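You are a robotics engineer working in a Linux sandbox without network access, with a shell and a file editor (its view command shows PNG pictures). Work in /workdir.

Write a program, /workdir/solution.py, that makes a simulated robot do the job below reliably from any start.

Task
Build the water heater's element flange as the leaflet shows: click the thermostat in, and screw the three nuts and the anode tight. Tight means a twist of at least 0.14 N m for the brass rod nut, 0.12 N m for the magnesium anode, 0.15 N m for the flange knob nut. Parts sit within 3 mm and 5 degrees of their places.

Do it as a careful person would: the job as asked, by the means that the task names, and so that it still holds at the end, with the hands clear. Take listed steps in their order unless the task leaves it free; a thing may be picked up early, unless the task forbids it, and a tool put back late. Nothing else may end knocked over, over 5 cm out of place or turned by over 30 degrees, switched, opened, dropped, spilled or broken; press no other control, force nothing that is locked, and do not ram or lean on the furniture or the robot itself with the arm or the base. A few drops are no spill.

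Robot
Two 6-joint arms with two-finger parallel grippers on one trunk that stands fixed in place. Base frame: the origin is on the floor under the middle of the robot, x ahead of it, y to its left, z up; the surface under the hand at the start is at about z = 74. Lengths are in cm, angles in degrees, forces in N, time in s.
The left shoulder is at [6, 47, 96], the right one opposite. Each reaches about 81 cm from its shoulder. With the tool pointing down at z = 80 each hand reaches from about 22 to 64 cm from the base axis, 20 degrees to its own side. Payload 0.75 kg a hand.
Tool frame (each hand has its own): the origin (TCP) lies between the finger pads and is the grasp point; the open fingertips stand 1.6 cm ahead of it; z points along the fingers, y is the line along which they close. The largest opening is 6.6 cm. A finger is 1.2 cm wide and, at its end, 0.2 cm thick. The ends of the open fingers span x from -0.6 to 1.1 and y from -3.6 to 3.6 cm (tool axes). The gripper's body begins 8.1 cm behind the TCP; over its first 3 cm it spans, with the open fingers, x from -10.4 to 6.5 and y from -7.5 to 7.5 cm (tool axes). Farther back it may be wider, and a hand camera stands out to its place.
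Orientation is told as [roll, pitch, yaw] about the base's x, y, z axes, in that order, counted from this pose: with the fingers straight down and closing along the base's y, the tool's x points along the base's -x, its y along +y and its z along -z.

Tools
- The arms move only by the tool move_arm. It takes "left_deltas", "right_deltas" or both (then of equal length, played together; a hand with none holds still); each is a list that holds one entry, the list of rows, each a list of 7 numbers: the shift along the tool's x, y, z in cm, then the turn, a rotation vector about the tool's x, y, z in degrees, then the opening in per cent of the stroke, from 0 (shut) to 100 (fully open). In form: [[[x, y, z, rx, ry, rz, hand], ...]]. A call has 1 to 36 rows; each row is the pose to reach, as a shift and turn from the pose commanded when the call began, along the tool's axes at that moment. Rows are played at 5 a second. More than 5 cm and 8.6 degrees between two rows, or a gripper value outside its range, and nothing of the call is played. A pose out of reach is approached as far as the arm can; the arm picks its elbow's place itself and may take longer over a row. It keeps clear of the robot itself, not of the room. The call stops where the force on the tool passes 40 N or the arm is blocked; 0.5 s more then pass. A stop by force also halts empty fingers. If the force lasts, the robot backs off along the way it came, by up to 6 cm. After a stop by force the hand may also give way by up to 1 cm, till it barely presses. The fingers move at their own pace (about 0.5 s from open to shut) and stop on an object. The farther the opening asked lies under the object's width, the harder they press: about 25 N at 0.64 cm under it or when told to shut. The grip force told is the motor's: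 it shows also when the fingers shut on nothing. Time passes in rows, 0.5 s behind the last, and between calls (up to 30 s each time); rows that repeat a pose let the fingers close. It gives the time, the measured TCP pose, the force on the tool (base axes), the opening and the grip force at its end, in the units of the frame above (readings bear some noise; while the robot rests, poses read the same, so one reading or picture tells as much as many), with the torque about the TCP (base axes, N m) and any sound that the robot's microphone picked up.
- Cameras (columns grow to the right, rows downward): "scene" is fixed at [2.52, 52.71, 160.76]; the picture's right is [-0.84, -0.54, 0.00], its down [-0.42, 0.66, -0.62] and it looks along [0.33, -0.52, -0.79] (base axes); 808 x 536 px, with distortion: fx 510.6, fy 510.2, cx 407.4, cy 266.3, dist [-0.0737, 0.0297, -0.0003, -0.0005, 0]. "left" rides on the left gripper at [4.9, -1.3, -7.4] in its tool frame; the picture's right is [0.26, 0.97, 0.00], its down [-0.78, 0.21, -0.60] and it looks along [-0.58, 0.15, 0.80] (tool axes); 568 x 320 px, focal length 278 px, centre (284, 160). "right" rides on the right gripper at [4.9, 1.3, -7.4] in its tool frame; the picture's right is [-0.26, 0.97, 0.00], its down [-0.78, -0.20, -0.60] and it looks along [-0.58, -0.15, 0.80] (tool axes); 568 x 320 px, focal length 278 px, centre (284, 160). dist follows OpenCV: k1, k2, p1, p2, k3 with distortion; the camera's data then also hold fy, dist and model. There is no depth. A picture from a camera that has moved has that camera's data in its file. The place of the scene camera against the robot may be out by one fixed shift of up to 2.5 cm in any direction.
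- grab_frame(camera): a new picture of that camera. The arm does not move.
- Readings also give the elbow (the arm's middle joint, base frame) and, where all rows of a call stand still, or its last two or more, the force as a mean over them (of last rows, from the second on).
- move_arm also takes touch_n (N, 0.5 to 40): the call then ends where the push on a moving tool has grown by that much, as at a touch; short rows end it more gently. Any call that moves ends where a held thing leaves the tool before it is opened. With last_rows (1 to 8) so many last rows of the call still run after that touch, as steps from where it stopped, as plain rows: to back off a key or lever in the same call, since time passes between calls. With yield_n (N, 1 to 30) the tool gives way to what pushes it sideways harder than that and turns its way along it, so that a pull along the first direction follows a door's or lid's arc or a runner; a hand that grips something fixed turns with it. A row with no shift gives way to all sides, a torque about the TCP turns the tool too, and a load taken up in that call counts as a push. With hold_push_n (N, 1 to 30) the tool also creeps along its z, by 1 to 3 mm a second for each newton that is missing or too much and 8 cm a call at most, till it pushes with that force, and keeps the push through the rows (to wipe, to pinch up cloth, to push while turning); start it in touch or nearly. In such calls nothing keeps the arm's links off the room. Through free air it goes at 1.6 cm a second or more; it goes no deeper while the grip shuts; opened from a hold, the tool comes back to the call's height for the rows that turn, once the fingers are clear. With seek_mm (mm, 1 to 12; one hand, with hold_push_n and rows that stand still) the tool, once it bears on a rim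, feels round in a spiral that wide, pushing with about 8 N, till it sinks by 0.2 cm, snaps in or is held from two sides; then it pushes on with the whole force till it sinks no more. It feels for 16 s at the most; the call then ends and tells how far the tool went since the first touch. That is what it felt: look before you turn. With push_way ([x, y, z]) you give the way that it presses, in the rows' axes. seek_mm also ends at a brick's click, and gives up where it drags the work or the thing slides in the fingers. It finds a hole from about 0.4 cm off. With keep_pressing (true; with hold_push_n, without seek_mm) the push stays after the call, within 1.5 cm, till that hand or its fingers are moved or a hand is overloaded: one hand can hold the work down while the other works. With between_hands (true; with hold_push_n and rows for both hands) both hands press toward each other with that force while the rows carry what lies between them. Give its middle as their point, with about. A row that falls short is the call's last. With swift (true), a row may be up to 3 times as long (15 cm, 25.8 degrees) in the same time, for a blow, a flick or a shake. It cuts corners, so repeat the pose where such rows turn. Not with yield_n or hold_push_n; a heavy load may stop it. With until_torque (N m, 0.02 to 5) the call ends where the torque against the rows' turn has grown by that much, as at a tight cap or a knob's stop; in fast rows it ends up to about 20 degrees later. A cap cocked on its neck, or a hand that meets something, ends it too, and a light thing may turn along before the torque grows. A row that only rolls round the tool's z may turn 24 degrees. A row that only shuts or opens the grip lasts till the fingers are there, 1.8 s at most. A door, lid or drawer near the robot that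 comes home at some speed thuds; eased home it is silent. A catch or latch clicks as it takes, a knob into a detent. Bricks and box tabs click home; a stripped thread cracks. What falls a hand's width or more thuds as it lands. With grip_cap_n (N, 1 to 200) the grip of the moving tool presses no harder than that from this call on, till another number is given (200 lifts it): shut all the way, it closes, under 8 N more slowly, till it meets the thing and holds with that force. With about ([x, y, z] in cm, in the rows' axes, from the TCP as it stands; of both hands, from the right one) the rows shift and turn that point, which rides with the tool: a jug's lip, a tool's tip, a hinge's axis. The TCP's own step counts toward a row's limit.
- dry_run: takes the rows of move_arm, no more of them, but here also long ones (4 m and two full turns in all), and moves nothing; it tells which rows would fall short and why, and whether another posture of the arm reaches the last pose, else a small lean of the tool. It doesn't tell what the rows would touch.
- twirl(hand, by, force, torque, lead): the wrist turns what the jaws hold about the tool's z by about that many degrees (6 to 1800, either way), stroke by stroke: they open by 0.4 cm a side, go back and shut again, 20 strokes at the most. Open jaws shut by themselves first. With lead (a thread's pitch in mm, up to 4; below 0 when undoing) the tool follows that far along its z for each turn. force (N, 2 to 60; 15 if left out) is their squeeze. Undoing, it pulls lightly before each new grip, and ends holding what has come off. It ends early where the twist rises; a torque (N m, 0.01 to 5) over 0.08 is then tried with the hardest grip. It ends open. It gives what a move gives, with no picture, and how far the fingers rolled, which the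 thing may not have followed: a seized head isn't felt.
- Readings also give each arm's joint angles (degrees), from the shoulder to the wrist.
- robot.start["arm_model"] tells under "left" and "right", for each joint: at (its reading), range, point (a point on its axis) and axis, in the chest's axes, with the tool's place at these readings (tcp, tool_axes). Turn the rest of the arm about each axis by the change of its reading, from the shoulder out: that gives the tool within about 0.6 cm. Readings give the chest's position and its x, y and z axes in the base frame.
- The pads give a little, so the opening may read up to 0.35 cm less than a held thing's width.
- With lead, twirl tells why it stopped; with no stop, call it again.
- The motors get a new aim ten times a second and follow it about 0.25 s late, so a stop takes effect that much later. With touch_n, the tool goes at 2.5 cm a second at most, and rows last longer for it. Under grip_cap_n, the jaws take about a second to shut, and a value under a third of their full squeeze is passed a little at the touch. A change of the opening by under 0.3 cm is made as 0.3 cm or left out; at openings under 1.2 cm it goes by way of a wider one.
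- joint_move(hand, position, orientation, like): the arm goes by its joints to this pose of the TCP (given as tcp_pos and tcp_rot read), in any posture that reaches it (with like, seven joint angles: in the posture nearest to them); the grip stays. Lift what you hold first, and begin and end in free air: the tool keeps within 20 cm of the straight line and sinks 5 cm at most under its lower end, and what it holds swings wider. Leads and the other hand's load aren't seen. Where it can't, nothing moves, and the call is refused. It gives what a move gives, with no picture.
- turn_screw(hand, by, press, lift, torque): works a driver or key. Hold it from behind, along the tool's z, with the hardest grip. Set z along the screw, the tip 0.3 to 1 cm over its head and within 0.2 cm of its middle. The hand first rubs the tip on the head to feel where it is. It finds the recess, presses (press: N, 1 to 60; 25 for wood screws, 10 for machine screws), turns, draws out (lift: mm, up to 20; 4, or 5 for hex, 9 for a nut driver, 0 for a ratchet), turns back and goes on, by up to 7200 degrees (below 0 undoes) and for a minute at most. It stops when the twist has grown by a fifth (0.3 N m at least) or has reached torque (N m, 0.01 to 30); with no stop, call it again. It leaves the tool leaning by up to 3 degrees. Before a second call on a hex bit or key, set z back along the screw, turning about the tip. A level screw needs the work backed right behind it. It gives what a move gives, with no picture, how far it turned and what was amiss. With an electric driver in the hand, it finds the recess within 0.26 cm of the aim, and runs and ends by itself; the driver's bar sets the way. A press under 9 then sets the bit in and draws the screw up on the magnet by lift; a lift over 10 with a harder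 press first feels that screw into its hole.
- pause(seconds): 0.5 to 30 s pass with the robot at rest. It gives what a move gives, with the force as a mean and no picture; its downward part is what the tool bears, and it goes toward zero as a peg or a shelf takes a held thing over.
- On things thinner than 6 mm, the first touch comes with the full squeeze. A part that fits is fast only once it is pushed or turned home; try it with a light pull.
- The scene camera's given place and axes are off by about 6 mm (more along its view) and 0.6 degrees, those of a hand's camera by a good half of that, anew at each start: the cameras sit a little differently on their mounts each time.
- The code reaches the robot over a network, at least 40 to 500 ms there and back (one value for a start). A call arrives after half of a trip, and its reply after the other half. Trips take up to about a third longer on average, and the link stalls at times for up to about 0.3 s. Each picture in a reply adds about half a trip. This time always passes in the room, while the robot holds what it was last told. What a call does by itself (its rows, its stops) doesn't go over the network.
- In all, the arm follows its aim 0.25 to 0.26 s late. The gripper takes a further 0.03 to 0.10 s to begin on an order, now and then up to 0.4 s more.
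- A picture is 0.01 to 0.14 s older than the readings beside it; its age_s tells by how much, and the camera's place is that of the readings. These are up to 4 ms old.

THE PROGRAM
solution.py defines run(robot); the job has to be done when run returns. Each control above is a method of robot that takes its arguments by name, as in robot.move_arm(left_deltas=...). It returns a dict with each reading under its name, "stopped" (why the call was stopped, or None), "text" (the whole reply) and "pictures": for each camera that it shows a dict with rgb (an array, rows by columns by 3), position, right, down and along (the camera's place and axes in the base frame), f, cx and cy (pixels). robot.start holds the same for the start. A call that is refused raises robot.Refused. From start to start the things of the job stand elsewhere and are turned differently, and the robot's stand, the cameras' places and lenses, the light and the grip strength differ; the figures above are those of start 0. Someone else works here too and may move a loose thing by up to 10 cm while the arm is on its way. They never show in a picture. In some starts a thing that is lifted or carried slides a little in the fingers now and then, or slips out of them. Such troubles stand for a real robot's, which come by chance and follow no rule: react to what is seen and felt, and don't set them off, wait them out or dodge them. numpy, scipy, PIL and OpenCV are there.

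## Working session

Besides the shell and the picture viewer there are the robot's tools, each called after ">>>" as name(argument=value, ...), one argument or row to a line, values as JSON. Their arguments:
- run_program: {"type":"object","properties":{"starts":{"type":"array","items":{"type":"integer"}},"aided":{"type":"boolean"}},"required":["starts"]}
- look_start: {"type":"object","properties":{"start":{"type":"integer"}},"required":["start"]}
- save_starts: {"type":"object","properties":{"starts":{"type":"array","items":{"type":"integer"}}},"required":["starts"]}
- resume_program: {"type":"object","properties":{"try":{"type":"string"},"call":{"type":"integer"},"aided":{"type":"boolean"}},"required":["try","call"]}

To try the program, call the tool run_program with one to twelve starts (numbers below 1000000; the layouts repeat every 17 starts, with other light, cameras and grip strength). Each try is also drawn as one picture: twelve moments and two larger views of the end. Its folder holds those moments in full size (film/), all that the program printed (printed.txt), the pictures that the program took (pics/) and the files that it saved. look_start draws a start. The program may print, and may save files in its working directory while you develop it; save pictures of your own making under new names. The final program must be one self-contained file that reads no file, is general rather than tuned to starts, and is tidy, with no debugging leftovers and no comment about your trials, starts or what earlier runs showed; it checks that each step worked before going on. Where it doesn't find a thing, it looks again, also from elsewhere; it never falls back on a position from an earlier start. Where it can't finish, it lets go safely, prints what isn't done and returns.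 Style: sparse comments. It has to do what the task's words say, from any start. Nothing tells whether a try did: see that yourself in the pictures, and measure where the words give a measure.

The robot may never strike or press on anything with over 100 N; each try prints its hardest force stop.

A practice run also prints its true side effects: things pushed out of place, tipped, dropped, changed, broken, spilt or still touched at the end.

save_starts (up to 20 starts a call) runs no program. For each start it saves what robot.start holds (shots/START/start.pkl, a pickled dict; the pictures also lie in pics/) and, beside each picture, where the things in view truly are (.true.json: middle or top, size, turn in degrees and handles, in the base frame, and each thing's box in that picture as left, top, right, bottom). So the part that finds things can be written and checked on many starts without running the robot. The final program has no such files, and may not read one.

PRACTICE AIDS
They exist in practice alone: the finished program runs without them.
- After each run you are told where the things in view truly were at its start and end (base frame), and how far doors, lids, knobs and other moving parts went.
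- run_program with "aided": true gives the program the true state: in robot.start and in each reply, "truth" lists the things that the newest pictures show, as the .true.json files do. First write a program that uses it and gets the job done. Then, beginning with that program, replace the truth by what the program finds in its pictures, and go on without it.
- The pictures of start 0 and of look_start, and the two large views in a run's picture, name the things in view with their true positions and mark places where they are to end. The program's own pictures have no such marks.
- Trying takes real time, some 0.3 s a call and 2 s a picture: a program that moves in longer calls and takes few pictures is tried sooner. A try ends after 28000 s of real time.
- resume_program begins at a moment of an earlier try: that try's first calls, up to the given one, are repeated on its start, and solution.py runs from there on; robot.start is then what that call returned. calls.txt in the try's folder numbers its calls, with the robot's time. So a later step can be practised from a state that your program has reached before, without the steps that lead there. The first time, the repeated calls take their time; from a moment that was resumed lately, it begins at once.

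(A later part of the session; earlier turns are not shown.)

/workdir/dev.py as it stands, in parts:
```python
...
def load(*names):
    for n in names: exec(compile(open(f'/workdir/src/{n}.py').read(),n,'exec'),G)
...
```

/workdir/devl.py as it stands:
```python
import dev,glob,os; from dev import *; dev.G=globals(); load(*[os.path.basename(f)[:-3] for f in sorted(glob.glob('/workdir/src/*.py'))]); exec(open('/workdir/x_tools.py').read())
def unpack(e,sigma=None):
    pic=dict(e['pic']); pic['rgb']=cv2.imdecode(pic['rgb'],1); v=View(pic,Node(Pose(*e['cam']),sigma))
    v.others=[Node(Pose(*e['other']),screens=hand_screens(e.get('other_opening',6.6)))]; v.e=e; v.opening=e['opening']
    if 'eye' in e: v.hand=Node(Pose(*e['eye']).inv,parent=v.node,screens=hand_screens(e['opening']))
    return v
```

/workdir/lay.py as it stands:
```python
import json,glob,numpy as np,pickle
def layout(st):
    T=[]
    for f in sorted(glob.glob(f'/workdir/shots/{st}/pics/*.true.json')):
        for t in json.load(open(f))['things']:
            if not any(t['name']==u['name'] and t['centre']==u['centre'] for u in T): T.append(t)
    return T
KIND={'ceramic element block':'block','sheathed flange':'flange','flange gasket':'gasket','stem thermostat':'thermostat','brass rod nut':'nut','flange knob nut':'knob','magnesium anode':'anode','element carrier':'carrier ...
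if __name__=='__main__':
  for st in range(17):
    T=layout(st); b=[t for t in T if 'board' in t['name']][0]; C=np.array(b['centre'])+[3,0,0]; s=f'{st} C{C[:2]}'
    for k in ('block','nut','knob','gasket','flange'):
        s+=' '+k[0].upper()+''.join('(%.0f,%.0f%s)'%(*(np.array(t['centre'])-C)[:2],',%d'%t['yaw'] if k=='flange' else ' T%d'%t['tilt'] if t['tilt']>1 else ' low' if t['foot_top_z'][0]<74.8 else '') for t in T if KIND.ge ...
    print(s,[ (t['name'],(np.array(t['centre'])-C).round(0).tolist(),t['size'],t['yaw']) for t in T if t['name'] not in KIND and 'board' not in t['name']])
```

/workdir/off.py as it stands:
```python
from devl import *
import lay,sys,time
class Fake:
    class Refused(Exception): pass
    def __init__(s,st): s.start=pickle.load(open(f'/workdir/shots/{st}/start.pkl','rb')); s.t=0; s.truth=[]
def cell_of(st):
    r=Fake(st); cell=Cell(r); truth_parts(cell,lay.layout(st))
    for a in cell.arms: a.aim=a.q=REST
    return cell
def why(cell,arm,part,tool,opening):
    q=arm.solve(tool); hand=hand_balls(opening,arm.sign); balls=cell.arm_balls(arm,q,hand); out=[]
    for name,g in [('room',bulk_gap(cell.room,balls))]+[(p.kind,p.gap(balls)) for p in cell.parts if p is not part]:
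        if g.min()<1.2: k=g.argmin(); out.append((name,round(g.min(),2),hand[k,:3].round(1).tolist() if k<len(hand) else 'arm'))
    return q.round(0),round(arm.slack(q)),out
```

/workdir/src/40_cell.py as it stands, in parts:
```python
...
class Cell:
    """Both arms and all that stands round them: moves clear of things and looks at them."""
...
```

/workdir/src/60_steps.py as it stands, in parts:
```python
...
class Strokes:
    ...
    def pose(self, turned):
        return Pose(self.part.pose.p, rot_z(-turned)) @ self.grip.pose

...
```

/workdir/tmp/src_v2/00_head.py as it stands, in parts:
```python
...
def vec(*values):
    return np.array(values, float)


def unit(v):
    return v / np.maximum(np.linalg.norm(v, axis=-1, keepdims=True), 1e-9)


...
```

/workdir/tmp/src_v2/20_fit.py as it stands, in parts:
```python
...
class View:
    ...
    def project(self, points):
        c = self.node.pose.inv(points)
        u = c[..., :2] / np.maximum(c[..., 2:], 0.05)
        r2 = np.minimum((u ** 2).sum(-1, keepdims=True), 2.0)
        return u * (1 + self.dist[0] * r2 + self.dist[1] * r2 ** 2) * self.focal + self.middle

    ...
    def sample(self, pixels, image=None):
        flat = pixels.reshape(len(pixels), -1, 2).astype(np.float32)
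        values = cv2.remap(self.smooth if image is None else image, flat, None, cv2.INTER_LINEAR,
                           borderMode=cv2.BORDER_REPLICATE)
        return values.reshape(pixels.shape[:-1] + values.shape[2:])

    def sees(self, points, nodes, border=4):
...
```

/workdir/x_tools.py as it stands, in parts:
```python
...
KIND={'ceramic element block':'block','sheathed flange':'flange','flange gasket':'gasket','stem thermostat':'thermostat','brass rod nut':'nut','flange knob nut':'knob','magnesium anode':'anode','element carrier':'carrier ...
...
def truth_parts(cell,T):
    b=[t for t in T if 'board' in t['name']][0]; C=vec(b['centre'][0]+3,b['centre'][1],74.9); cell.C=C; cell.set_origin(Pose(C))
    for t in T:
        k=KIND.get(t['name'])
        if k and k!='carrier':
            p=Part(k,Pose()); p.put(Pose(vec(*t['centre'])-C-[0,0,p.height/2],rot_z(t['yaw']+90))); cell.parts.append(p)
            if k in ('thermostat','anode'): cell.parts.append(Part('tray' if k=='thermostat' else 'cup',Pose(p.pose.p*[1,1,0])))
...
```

View /workdir/tmp/a.png

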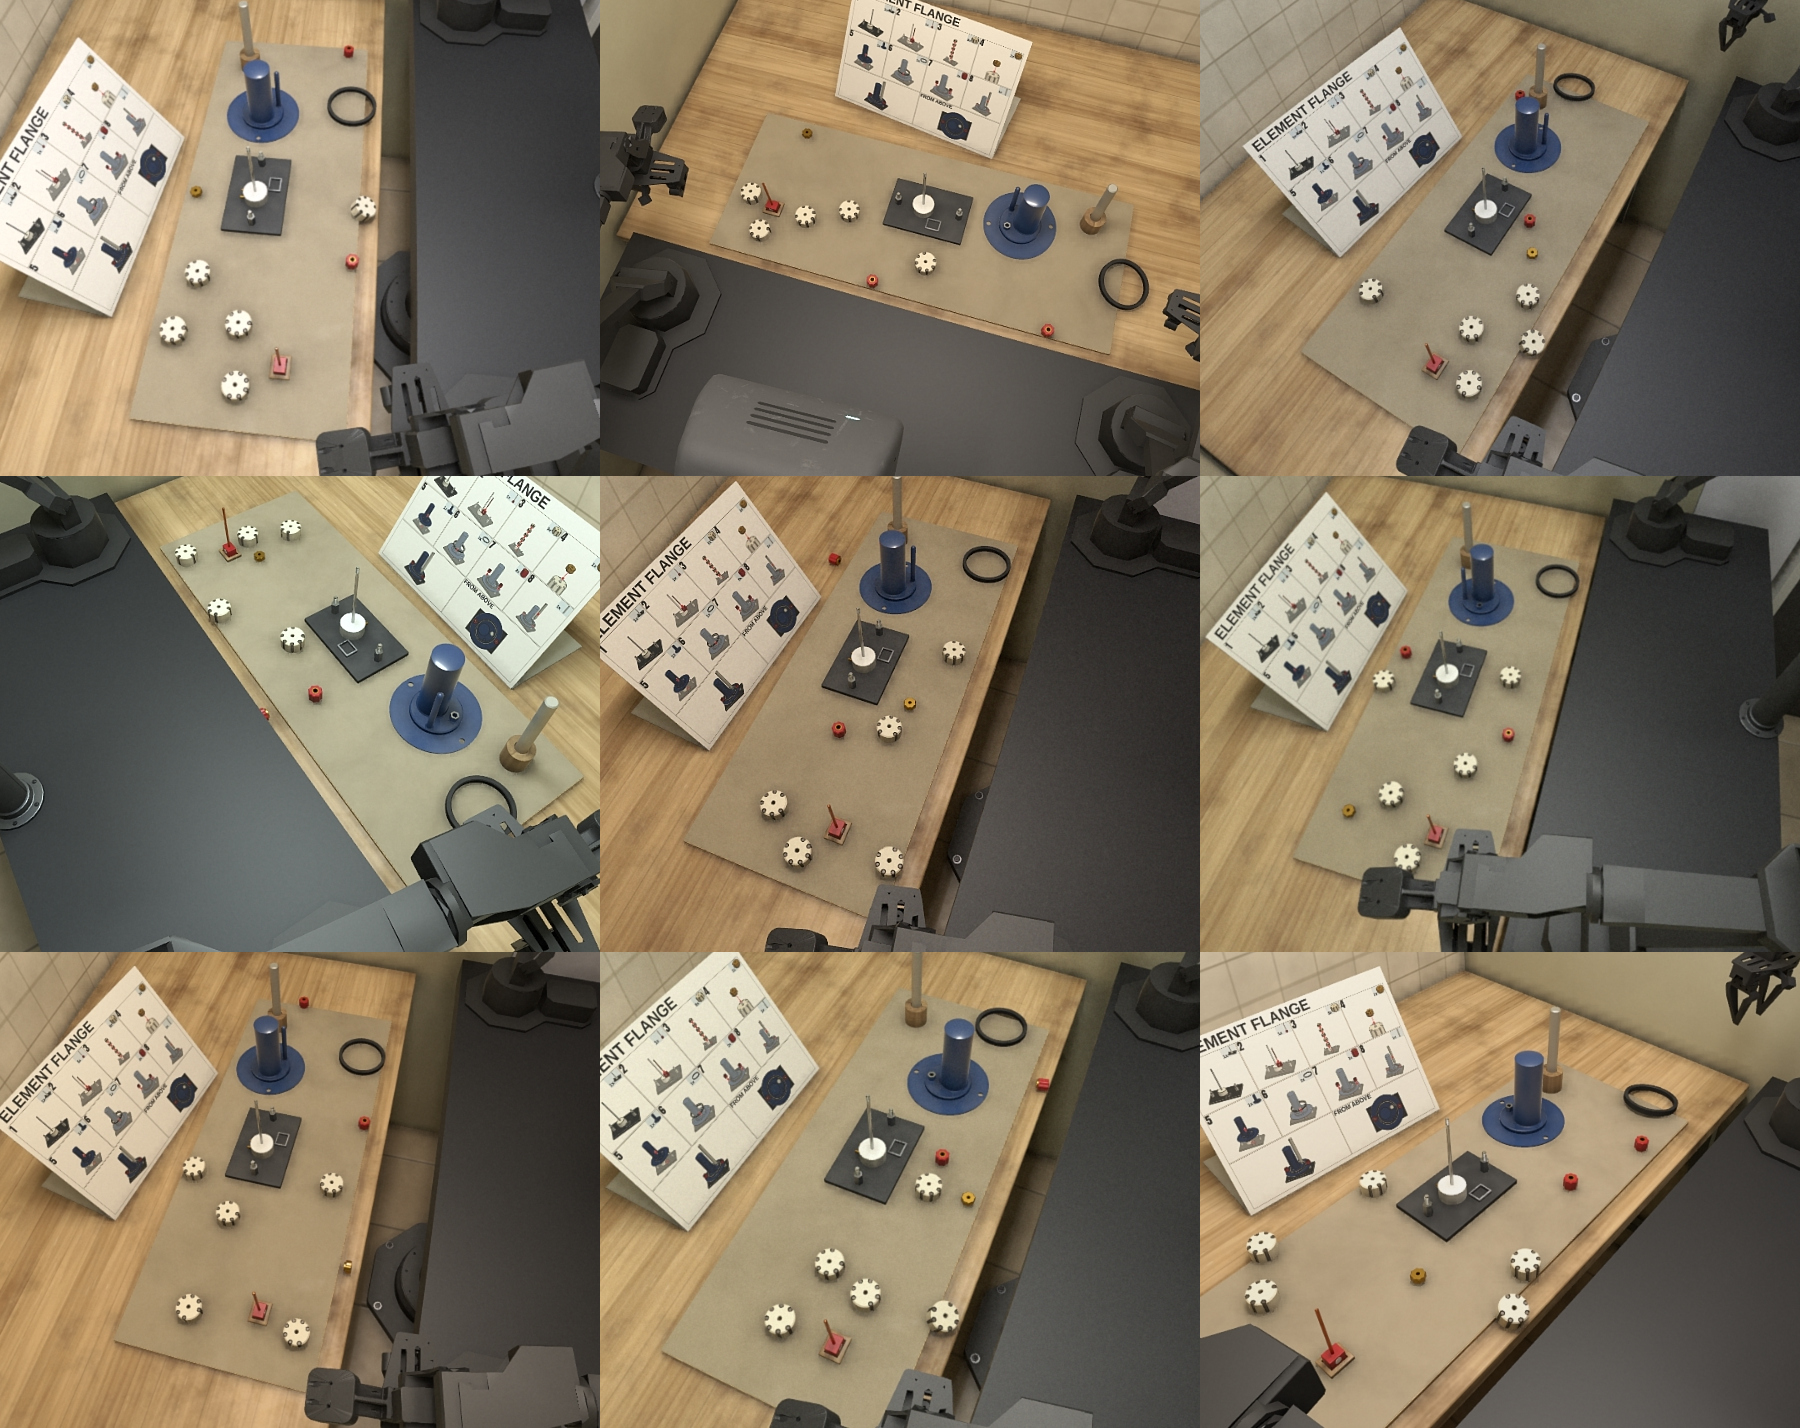

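```bash
cd /workdir && cat > sv.py <<'E'
from off import *
STARTS=(18,19,20,23,25,26,28,31,33)
def survey_of(st):
    d=pickle.load(open(f'/workdir/runs/024_start{st}/survey.pkl','rb'))
    cell=Cell(Fake(st%17)); truth_parts(cell,d['T']); truth=cell.parts[1:]
    for p in truth:
        c=[t for t in d['T'] if KIND.get(t['name'])==p.kind]
        p.tilt=min(c,key=lambda t:np.linalg.norm(vec(*t['centre'])-cell.C-p.middle))['tilt'] if c else 0
    views=[unpack(e) for e in d['views']]
    for v in views: v.screens=[v.hand]+v.others
    pic=dict(d['scenes'][0]['pic']); pic['rgb']=cv2.imdecode(pic['rgb'],1)
    return cell,truth,views,pic,d
E
cat > an20.py <<'E'
from sv import *
F={}
for st in STARTS:
    cell,truth,views,pic,d=survey_of(st)
    g=np.stack(np.meshgrid(np.arange(-20,15,1.5),np.arange(-44,45,1.5),[0]),-1).reshape(-1,3)
    for v in views:
        s=v.sees(g,cell.parts+v.screens)
        if s.sum()<30: continue
        img=np.log(cv2.GaussianBlur(v.rgb.astype(np.float32),(0,0),0.8)+8)
        col=v.sample(v.project(g[s])[:,None],img)[:,0]; board=np.median(col,0)
        def add(k,pts,skip=None):
            s=v.sees(pts,[p for p in cell.parts if p is not skip]+v.screens)
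            if s.any():
                c=v.sample(v.project(pts[s])[:,None],img)[:,0]-board
                F.setdefault(k,[]).append(np.c_[c[:,0]-c[:,1],c[:,2]-c[:,1],c[:,1]])
        add('board',g)
        add('table',np.array([(x,y,-.9) for x in (-23,) for y in range(-45,45,3)]+[(x,y,-.9) for x in range(-20,15,3) for y in (-52,52)],float))
        add('platform',np.array([(10-cell.C[0],y,8.4) for y in range(-30,30,3)],float))
        for p in truth:
            r=np.random.default_rng(0).uniform(-1,1,(20,3))
            pts={'block':r*[1.4,1.4,.3]+[0,0,2],'nut':r*[.6,.6,.3]+[0,0,.8],'knob':r*[.6,.6,.5]+[0,0,1.2],'thermostat':r*[.6,.6,.4]+[0,0,1.5],'flange':r*[5,5,0]+[0,0,.3],'anode':r*[.4,.4,5]+[0,0,11],'cup':r*[1.3,1.3,1]+[0,0,2],'gasket':5.12*unit(r*[1,1,0])+[0,0,.6],'tray':r*0}[p.kind]
            if p.kind!='tray': add(p.kind,p.pose(pts),p)
for k,c in F.items():
    c=np.concatenate(c); print('%10s'%k,len(c),*[np.percentile(c[:,i],[5,25,50,75,95]).round(2) for i in range(3)])
E
python an20.py; ls runs/004_start6/ | head -30
```

```text
     board 40222 [-0.01 -0.   -0.    0.    0.02] [-0.03 -0.01  0.    0.01  0.03] [-0.25 -0.07  0.    0.03  0.07]
     table 884 [0.05 0.07 0.08 0.09 0.11] [-0.15 -0.12 -0.1  -0.06 -0.01] [-0.23 -0.09 -0.02  0.04  0.14]
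     block 3160 [-0.1  -0.06 -0.05 -0.04 -0.01] [0.01 0.05 0.07 0.08 0.12] [-0.38  0.19  0.34  0.38  0.44]
    flange 733 [-0.46 -0.32 -0.23 -0.18 -0.08] [0.23 0.39 0.46 0.55 0.62] [-1.46 -1.13 -0.92 -0.68 -0.49]
       nut 754 [0.04 0.16 0.19 0.21 0.29] [-0.91 -0.74 -0.68 -0.62 -0.33] [-1.12 -0.55 -0.39 -0.21  0.05]
      knob 1473 [0.15 0.59 0.87 0.96 1.04] [-0.62 -0.06  0.05  0.12  0.17] [-1.56 -1.43 -1.08 -0.76 -0.15]
    gasket 434 [-0.08 -0.06 -0.05 -0.03  0.05] [-0.06  0.07  0.12  0.14  0.16] [-1.63 -1.32 -1.02 -0.89 -0.73]
       cup 158 [0.11 0.14 0.15 0.16 0.17] [-0.22 -0.19 -0.18 -0.16 -0.11] [-0.74 -0.68 -0.64 -0.56 -0.29]
thermostat 380 [0.45 0.52 0.86 0.91 1.15] [-0.11  0.09  0.16  0.18  0.2 ] [-1.61 -1.17 -0.95 -0.61 -0.39]
     anode 361 [-0.02 -0.01  0.01  0.02  0.04] [-0.07 -0.03 -0.    0.02  0.05] [-0.37 -0.33 -0.3  -0.27 -0.23]
  platform 2 [-0.07 -0.07 -0.07 -0.07 -0.07] [0.18 0.18 0.19 0.19 0.19] [-0.9  -0.89 -0.87 -0.86 -0.84]
an0.pkl
an0.png
blk0.pkl
blk0.png
blk1.pkl
blk1.png
calls.txt
car0.pkl
car0.png
car1.pkl
car1.png
car2.pkl
car2.png
car3.pkl
car3.png
car4.pkl
car4.png
car5.pkl
car5.png
film
film.png
fl0.pkl
fl0.png
fl1.pkl
fl1.png
fl2.pkl
fl2.png
fl3.pkl
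fl3.png
ga0.pkl
```

```bash
cd /workdir && ls && wc -l src/* && cat build.sh && cat src/00_head.py src/10_arm.py
```

```text
__pycache__
an1.py
an10.py
an11.py
an12.py
an13.py
an2.py
an20.py
an3.py
an4.py
an5.py
an6.py
an7.py
an8.py
an9.py
build.sh
col0.py
dev.py
devl.py
exp1.py
geo.py
kin.py
lay.py
lg.py
lib0.py
mont.py
off.py
pics
runs
shots
solution.py
src
start0
sv.py
t1.py
t2.py
t3.py
t4.py
t5.py
t6.py
tmp
x_all.py
x_blk.py
x_body.py
x_geo.py
x_ins.py
x_nut.py
x_set.py
x_survey.py
x_tools.py
x_turn.py
   90 src/00_head.py
  222 src/10_arm.py
  279 src/20_fit.py
   71 src/25_hand.py
   92 src/30_parts.py
  214 src/40_cell.py
   83 src/50_grasp.py
  282 src/60_steps.py
 1333 total
#!/bin/bash
# [CK=runs/.../ck_x.pkl] build.sh [extra files]: concatenates src/*.py (and the extras) to solution.py
cd /workdir; cat src/*.py "$@" > solution.py
if [ $# -gt 0 ]; then if [ -n "$CK" ]; then echo "STATE='$(base64 -w0 $CK)'" >> solution.py; else echo "STATE=None" >> solution.py; fi; fi
python -m py_compile solution.py && wc -l solution.py
"""Assembles the water heater's element flange in the order of its leaflet.

Lengths are in cm and angles in degrees. The arms are soft and their readings are
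off by millimetres and degrees, so every part is steered by fitting its model to
the edges seen in the hand cameras.
"""
import itertools

import cv2
import numpy as np
from scipy.spatial import ConvexHull
from scipy.spatial.distance import cdist
from scipy.spatial.transform import Rotation

UP = np.array([0.0, 0.0, 1.0])
SIDES = ("left", "right")


def vec(*values):
    return np.array(values, float)


def unit(v):
    return v / np.maximum(np.linalg.norm(v, axis=-1, keepdims=True), 1e-9)


def turn(rotvec):
    return Rotation.from_rotvec(rotvec, degrees=True).as_matrix()


def rotvec(R):
    return Rotation.from_matrix(R).as_rotvec(degrees=True)


def rot_z(angle):
    c, s = np.cos(np.radians(angle)), np.sin(np.radians(angle))
    return np.array([[c, -s, 0], [s, c, 0], [0, 0, 1.0]])


def rot_y(angle):
    c, s = np.cos(np.radians(angle)), np.sin(np.radians(angle))
    return np.array([[c, 0, s], [0, 1.0, 0], [-s, 0, c]])


def wrap(angle, period=360.0):
    return (angle + period / 2) % period - period / 2


def bearing(v):
    return np.degrees(np.arctan2(v[1], v[0]))


class Pose:
    def __init__(self, p=(0, 0, 0), R=None):
        self.p = np.array(p, float)
        self.R = np.eye(3) if R is None else np.array(R, float)

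    def __matmul__(self, other):
        return Pose(self.p + self.R @ other.p, self.R @ other.R)

    def __call__(self, points):
        return np.asarray(points, float) @ self.R.T + self.p

    @property
    def inv(self):
        return Pose(-self.R.T @ self.p, self.R.T)

    @property
    def yaw(self):
        return bearing([self.R[0, 0] + self.R[1, 1], self.R[1, 0] - self.R[0, 1]])

    @property
    def lean(self):
        return np.degrees(np.arccos(np.clip(self.R[2, 2], -1, 1)))

    def shifted(self, d):
        return Pose(self.p + d, self.R)

    def turned(self, w, about=None):
        about, R = self.p if about is None else about, turn(w)
        return Pose(about + R @ (self.p - about), R @ self.R)

    def nudged(self, step):
        return Pose(self.p + step[:3], turn(step[3:]) @ self.R)

    def step_to(self, other):
        return np.r_[other.p - self.p, rotvec(other.R @ self.R.T)]

    def toward(self, other, share):
        return self.nudged(self.step_to(other) * share)


# ---------------------------------------------------------------- the arms

DOWN = np.diag([-1.0, 1.0, -1.0])
UPPER_ARM, FOREARM, WRIST_TO_TCP = vec(5.955, 0, 30.0), 30.0, 19.97
JOINT_LOW, JOINT_HIGH = vec(-165, -95, 32, -160, 12, -165), vec(165, 66, 160, 160, 118, 165)
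STIFFNESS, FRICTION = vec(2, 4, 4, 1, 1.8, 0.4), vec(0.15, 0.2, 0.18, 0.27, 0.2, 0.2)  # N m per degree, degrees
FULL_OPENING = 6.6


def tool_turn(heading, tilt):
    """Fingers tipped by tilt from straight down toward the heading, closing level."""
    return rot_z(heading) @ rot_y(-tilt) @ DOWN


class Trouble(Exception):
    """A step went wrong in a way that another attempt may mend."""


class Arm:
    """One arm in the frame of the work, with its errors, sag and friction learnt as it goes."""

    def __init__(self, robot, side):
        self.robot, self.side, self.sign = robot, side, -1 if side == "left" else 1
        self.shoulder = vec(*robot.start["chest position"]) + [6, -47 * self.sign, 0]
        self.base = Pose()
        # Joint offsets, then shift and turn of the stand, then of the camera on its mount.
        self.errors = np.zeros(18)
        self.spread = np.r_[1.5, 1, 1, 3.5, 1.5, 2.5, 0.6, 0.6, 1.0, 0.4, 0.4, 0.6, [0.06] * 3, [0.15] * 3]
        # For each joint: sag beyond the model's, and the factor on the model's friction.
        self.drag_terms, self.drag_doubt = np.tile([0.0, 1.0], (6, 1)), np.tile(np.diag([0.06, 0.08]), (6, 1, 1))
        self.held, self.load, self.adrift, self.sightings, self.heard = None, 0.0, True, 0.3, ""
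        self.grip = FULL_OPENING
        self.read(robot.start)
        self.mount = self.told_mount = self.reading.inv @ camera_pose(robot.start["pictures"][side])
        self.aim, self.way, self.command = self.q, np.zeros(6), self.reading

    def read(self, reply):
        angles = Rotation.from_euler("xyz", reply[self.side + "_tcp_rot"], degrees=True)
        self.reading = Pose(reply[self.side + "_tcp_pos"], angles.as_matrix() @ DOWN)
        self.q = self.angles(self.reading.shifted(-self.shoulder))
        self.opening, self.reply = reply[self.side + "_opening"], reply
        self.heard, self.fresh = self.heard + str(reply.get("heard") or ""), True

    def read_camera(self, picture):
        """Takes the joint angles from the camera's told place, which is steadier than the readings."""
        told = camera_pose(picture)
        if self.fresh:
            self.sightings, self.fresh = self.sightings + 1, False
            self.told_mount = self.told_mount.toward(self.reading.inv @ told, 1 / self.sightings)
        self.q = self.angles((told @ self.told_mount.inv).shifted(-self.shoulder))

    def links(self, q):
        """Joint axes, elbow, wrist and tool pose, counted from the shoulder."""
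        waist = rot_z(self.sign * q[0])
        elbow, forearm = waist @ rot_y(q[1]) @ UPPER_ARM, waist @ rot_y(q[1] + q[2])
        wrist, hand = elbow + FOREARM * forearm[:, 2], forearm @ rot_z(self.sign * q[3]) @ rot_y(q[4])
        axes = [self.sign * UP, waist[:, 1], waist[:, 1], self.sign * forearm[:, 2], hand[:, 1], self.sign * hand[:, 2]]
        return axes, elbow, wrist, Pose(wrist + WRIST_TO_TCP * hand[:, 2], hand @ rot_z(self.sign * q[5]))

    def angles(self, pose):
        wrist, upper = pose.p - WRIST_TO_TCP * pose.R[:, 2], np.linalg.norm(UPPER_ARM)
        bend = np.arccos(np.clip((wrist @ wrist - upper ** 2 - FOREARM ** 2) / (2 * upper * FOREARM), -1, 1))
        fall = np.arctan2(np.hypot(*wrist[:2]), wrist[2]) - np.arctan2(FOREARM * np.sin(bend), upper + FOREARM * np.cos(bend))
        crank, waist = np.arctan2(UPPER_ARM[0], UPPER_ARM[2]), bearing(wrist)
        M = (rot_z(waist) @ rot_y(np.degrees(fall + bend))).T @ pose.R
        return vec(self.sign * waist, np.degrees(fall - crank), np.degrees(bend + crank), self.sign * bearing(M[:, 2]),
                   np.degrees(np.arccos(np.clip(M[2, 2], -1, 1))), self.sign * bearing([-M[2, 0], M[2, 1]]))

    def calibrate(self, errors):
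        self.errors = errors
        self.stand = self.base.inv @ Pose(self.shoulder + errors[6:9], turn(errors[9:12]))
        self.eye = self.mount @ Pose(errors[12:15], turn(errors[15:]))

    def tool_at(self, q):
        return self.stand @ self.links(q + self.errors[:6])[3]

    @property
    def tool(self):
        return self.tool_at(self.q)

    pose, chain = tool, []  # so that a held part can ride on the arm like on a node

    def solve(self, pose):
        return self.angles(self.stand.inv @ pose) - self.errors[:6]

    def slack(self, q):
        """Degrees by which the joints keep off their limits and off full stretch."""
        return np.minimum(np.asarray(q) - JOINT_LOW, JOINT_HIGH - np.asarray(q)).min()

    def line(self, start, end, about=None):
        """Joint path along a straight line, or on an arc that keeps the point about on one."""
        step = start.step_to(end)
        n = int(max(1, np.linalg.norm(step[:3]) / 1.5, np.linalg.norm(step[3:]) / 4))
        pivot = Pose() if about is None else Pose(start.inv(about))
        return [self.solve((start @ pivot).toward(end @ pivot, k / n) @ pivot.inv) for k in range(1, n + 1)]

    def levers(self, q):
        """The torque in N m on each joint for a newton along each axis at the tool."""
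        axes, elbow, wrist, tool = self.links(q)
        return np.cross(axes, tool.p - [0 * elbow, 0 * elbow, elbow, wrist, wrist, wrist]) / 100

    def strained(self, q, force):
        """Where to aim so that the tool, kept at q, pushes with a force."""
        return q + self.levers(q) @ force / STIFFNESS

    def drag(self, q):
        """Sag and friction of the joints, which grow with the weight of the arm and its load."""
        lever, out = -self.levers(q)[:, 2], np.linalg.norm(self.links(q)[2][:2]) / 100
        upper = lever[1] - lever[2]
        weight = vec(0, 7.6 * upper + 7.5 * out + 3.7 * lever[1], 7.5 * (out - upper) + 3.7 * lever[2], 0, 0, 0)
        sag = 0.14 * weight + self.load * lever / STIFFNESS + self.drag_terms[:, 0]
        return sag, (FRICTION + 0.3 * np.abs(weight + self.load * lever) / STIFFNESS) * self.drag_terms[:, 1]

    def order(self, q, lead=0.0):
        """The pose to command so that the joints come to q."""
        sag, friction = self.drag(q)
        return self.links(q - sag + lead * friction)[3].shifted(self.shoulder)

    def lose_track(self):
        self.aim, self.way, self.adrift, self.command = self.q, np.zeros(6), True, self.order(self.q)

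    def anchor(self):
        """Gives the arm a known command; a stop leaves it with an unknown one."""
        self.lose_track()
        pose = self.command
        angles = Rotation.from_matrix(pose.R @ DOWN).as_euler("xyz", degrees=True)
        try:
            self.read(self.robot.joint_move(hand=self.side, position=pose.p.tolist(), orientation=angles.tolist()))
        except self.robot.Refused:
            pass
        self.adrift = False

    def play(self, path, pace=2.5, grip=None, rest=1, free=True, lead=1, **options):
        """Runs through joint positions at pace cm a row, leading each joint by its sag and friction."""
        if self.adrift and free:
            self.anchor()
        stations, since = [], self.aim
        for q in path:
            step = self.links(since)[3].step_to(self.links(q)[3])
            length = max(np.linalg.norm(step[:3]), np.linalg.norm(step[3:]) / 2.2, np.abs(q - since).max() / 3)
            n = int(np.ceil(max(length / pace, 1e-3)))
            stations += [since + (q - since) * k / n for k in range(1, n + 1)]
            since = q
        self.grip = self.grip if grip is None else float(np.clip(grip, 0, FULL_OPENING))
        commands, run = [], np.zeros(6)
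        for q in stations:
            move = q - self.aim
            run = np.where(move * run < 0, 0, run) + move
            self.aim, self.way = q, np.clip(self.way + move / 0.04, -1, 1)
            commands.append(self.order(q, lead * self.way))
        self.send(commands + commands[-1:] * rest, options)
        if free and not self.load:
            self.learn_drag(np.abs(run) > 1.0)

    def send(self, commands, options):
        poses = []
        for before, pose in zip([self.command] + commands, commands):
            step = before.step_to(pose)
            n = int(max(np.linalg.norm(step[:3]) / 4.8, np.linalg.norm(step[3:]) / 8.4)) + 1
            poses += [before.toward(pose, k / n) for k in range(1, n + 1)]
        for first in range(0, len(poses), 36):
            steps = [self.command.inv @ pose for pose in poses[first:first + 36]]
            rows = [np.r_[s.p, rotvec(s.R), 100 * self.grip / FULL_OPENING].round(4).tolist() for s in steps]
            reply = self.robot.move_arm(**{self.side + "_deltas": [rows]}, **options)
            self.read(reply)
            self.command = poses[first + len(rows) - 1]
            if reply["stopped"]:
                self.lose_track()
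                raise Trouble(f"the {self.side} arm stopped: {reply['stopped']}")

    def learn_drag(self, moved):
        """A Kalman step on each moved joint's sag and friction."""
        miss, friction = self.q - self.aim, self.drag(self.aim)[1] / self.drag_terms[:, 1]
        for j in np.flatnonzero(moved & (np.abs(miss) < 2)):
            P, h = self.drag_doubt[j] + np.diag([0.002, 0.001]), vec(1, -self.way[j] * friction[j])
            gain = P @ h / (h @ P @ h + 0.03 + 0.1 * miss[j] ** 2)
            self.drag_terms[j] = np.clip(self.drag_terms[j] + gain * miss[j], [-1, 0.3], [1, 2])
            self.drag_doubt[j] = P - np.outer(gain, h @ P)

    def glide(self, pose, **options):
        self.play(self.line(self.tool_at(self.aim), pose), **options)

    def slide(self, *offsets, rest=1, **options):
        """Shifts the command through offsets; the robot plays pure shifts more exactly than turns."""
        self.aim = self.solve(self.tool_at(self.aim).shifted(offsets[-1]))
        self.send([self.command.shifted(self.stand.R.T @ d) for d in offsets + offsets[-1:] * rest], options)

    def come_down(self, pose):
        """The last short way down, less what the arm is off by so far."""
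        miss = self.tool_at(self.aim).step_to(self.tool)
        self.glide(pose.nudged(-0.7 * miss), pace=0.35)
        high = self.tool.p[2] - pose.p[2]
        if high > 0.2:
            self.slide(-min(high, 0.5) * UP)

    def bear_down(self, force):
        self.play([self.strained(self.q, -force * UP)], rest=2, free=False)

    def relax(self):
        """Takes back what the command lies beyond the tool, so that the fingers bear on nothing."""
        self.play([self.q], free=False, lead=0)

    def settle(self, pose, tolerance, point, sway=1.0):
        """Comes down on a pose again and again, always by the same way, so that friction repeats itself."""
        goal, q = pose(point), self.solve(pose)
        lifted = q - np.r_[[0.4, 1.0, 1.4] + 2.6 * self.drag(q)[1][:3], 0, 0, 0]
        top = self.stand.R @ (self.links(lifted)[2] - self.links(q)[2]) * [sway, sway, 1]
        if np.abs(self.tool.step_to(pose)[3:]).max() > 0.6 or np.linalg.norm(self.tool(point) - goal) > 0.6:
            self.play([self.solve(pose.shifted(0.5 * top)), self.solve(pose.shifted(0.05 * top))], pace=1.2)
        for share in (0.6, 1, 0.8):
            miss = self.tool(point) - goal
            if share != 0.6 and np.linalg.norm(miss * [1, 1, 0.3]) < tolerance:
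                break
            self.slide(*(np.outer([1, 1, 0.6, 0.3, 0.1, 0], top) - share * miss))
            self.aim = q

    def squeeze(self, opening):
        """Opens or shuts the fingers while the arm stays as it is."""
        self.grip = float(np.clip(opening, 0, FULL_OPENING))
        self.slide(np.zeros(3))
```

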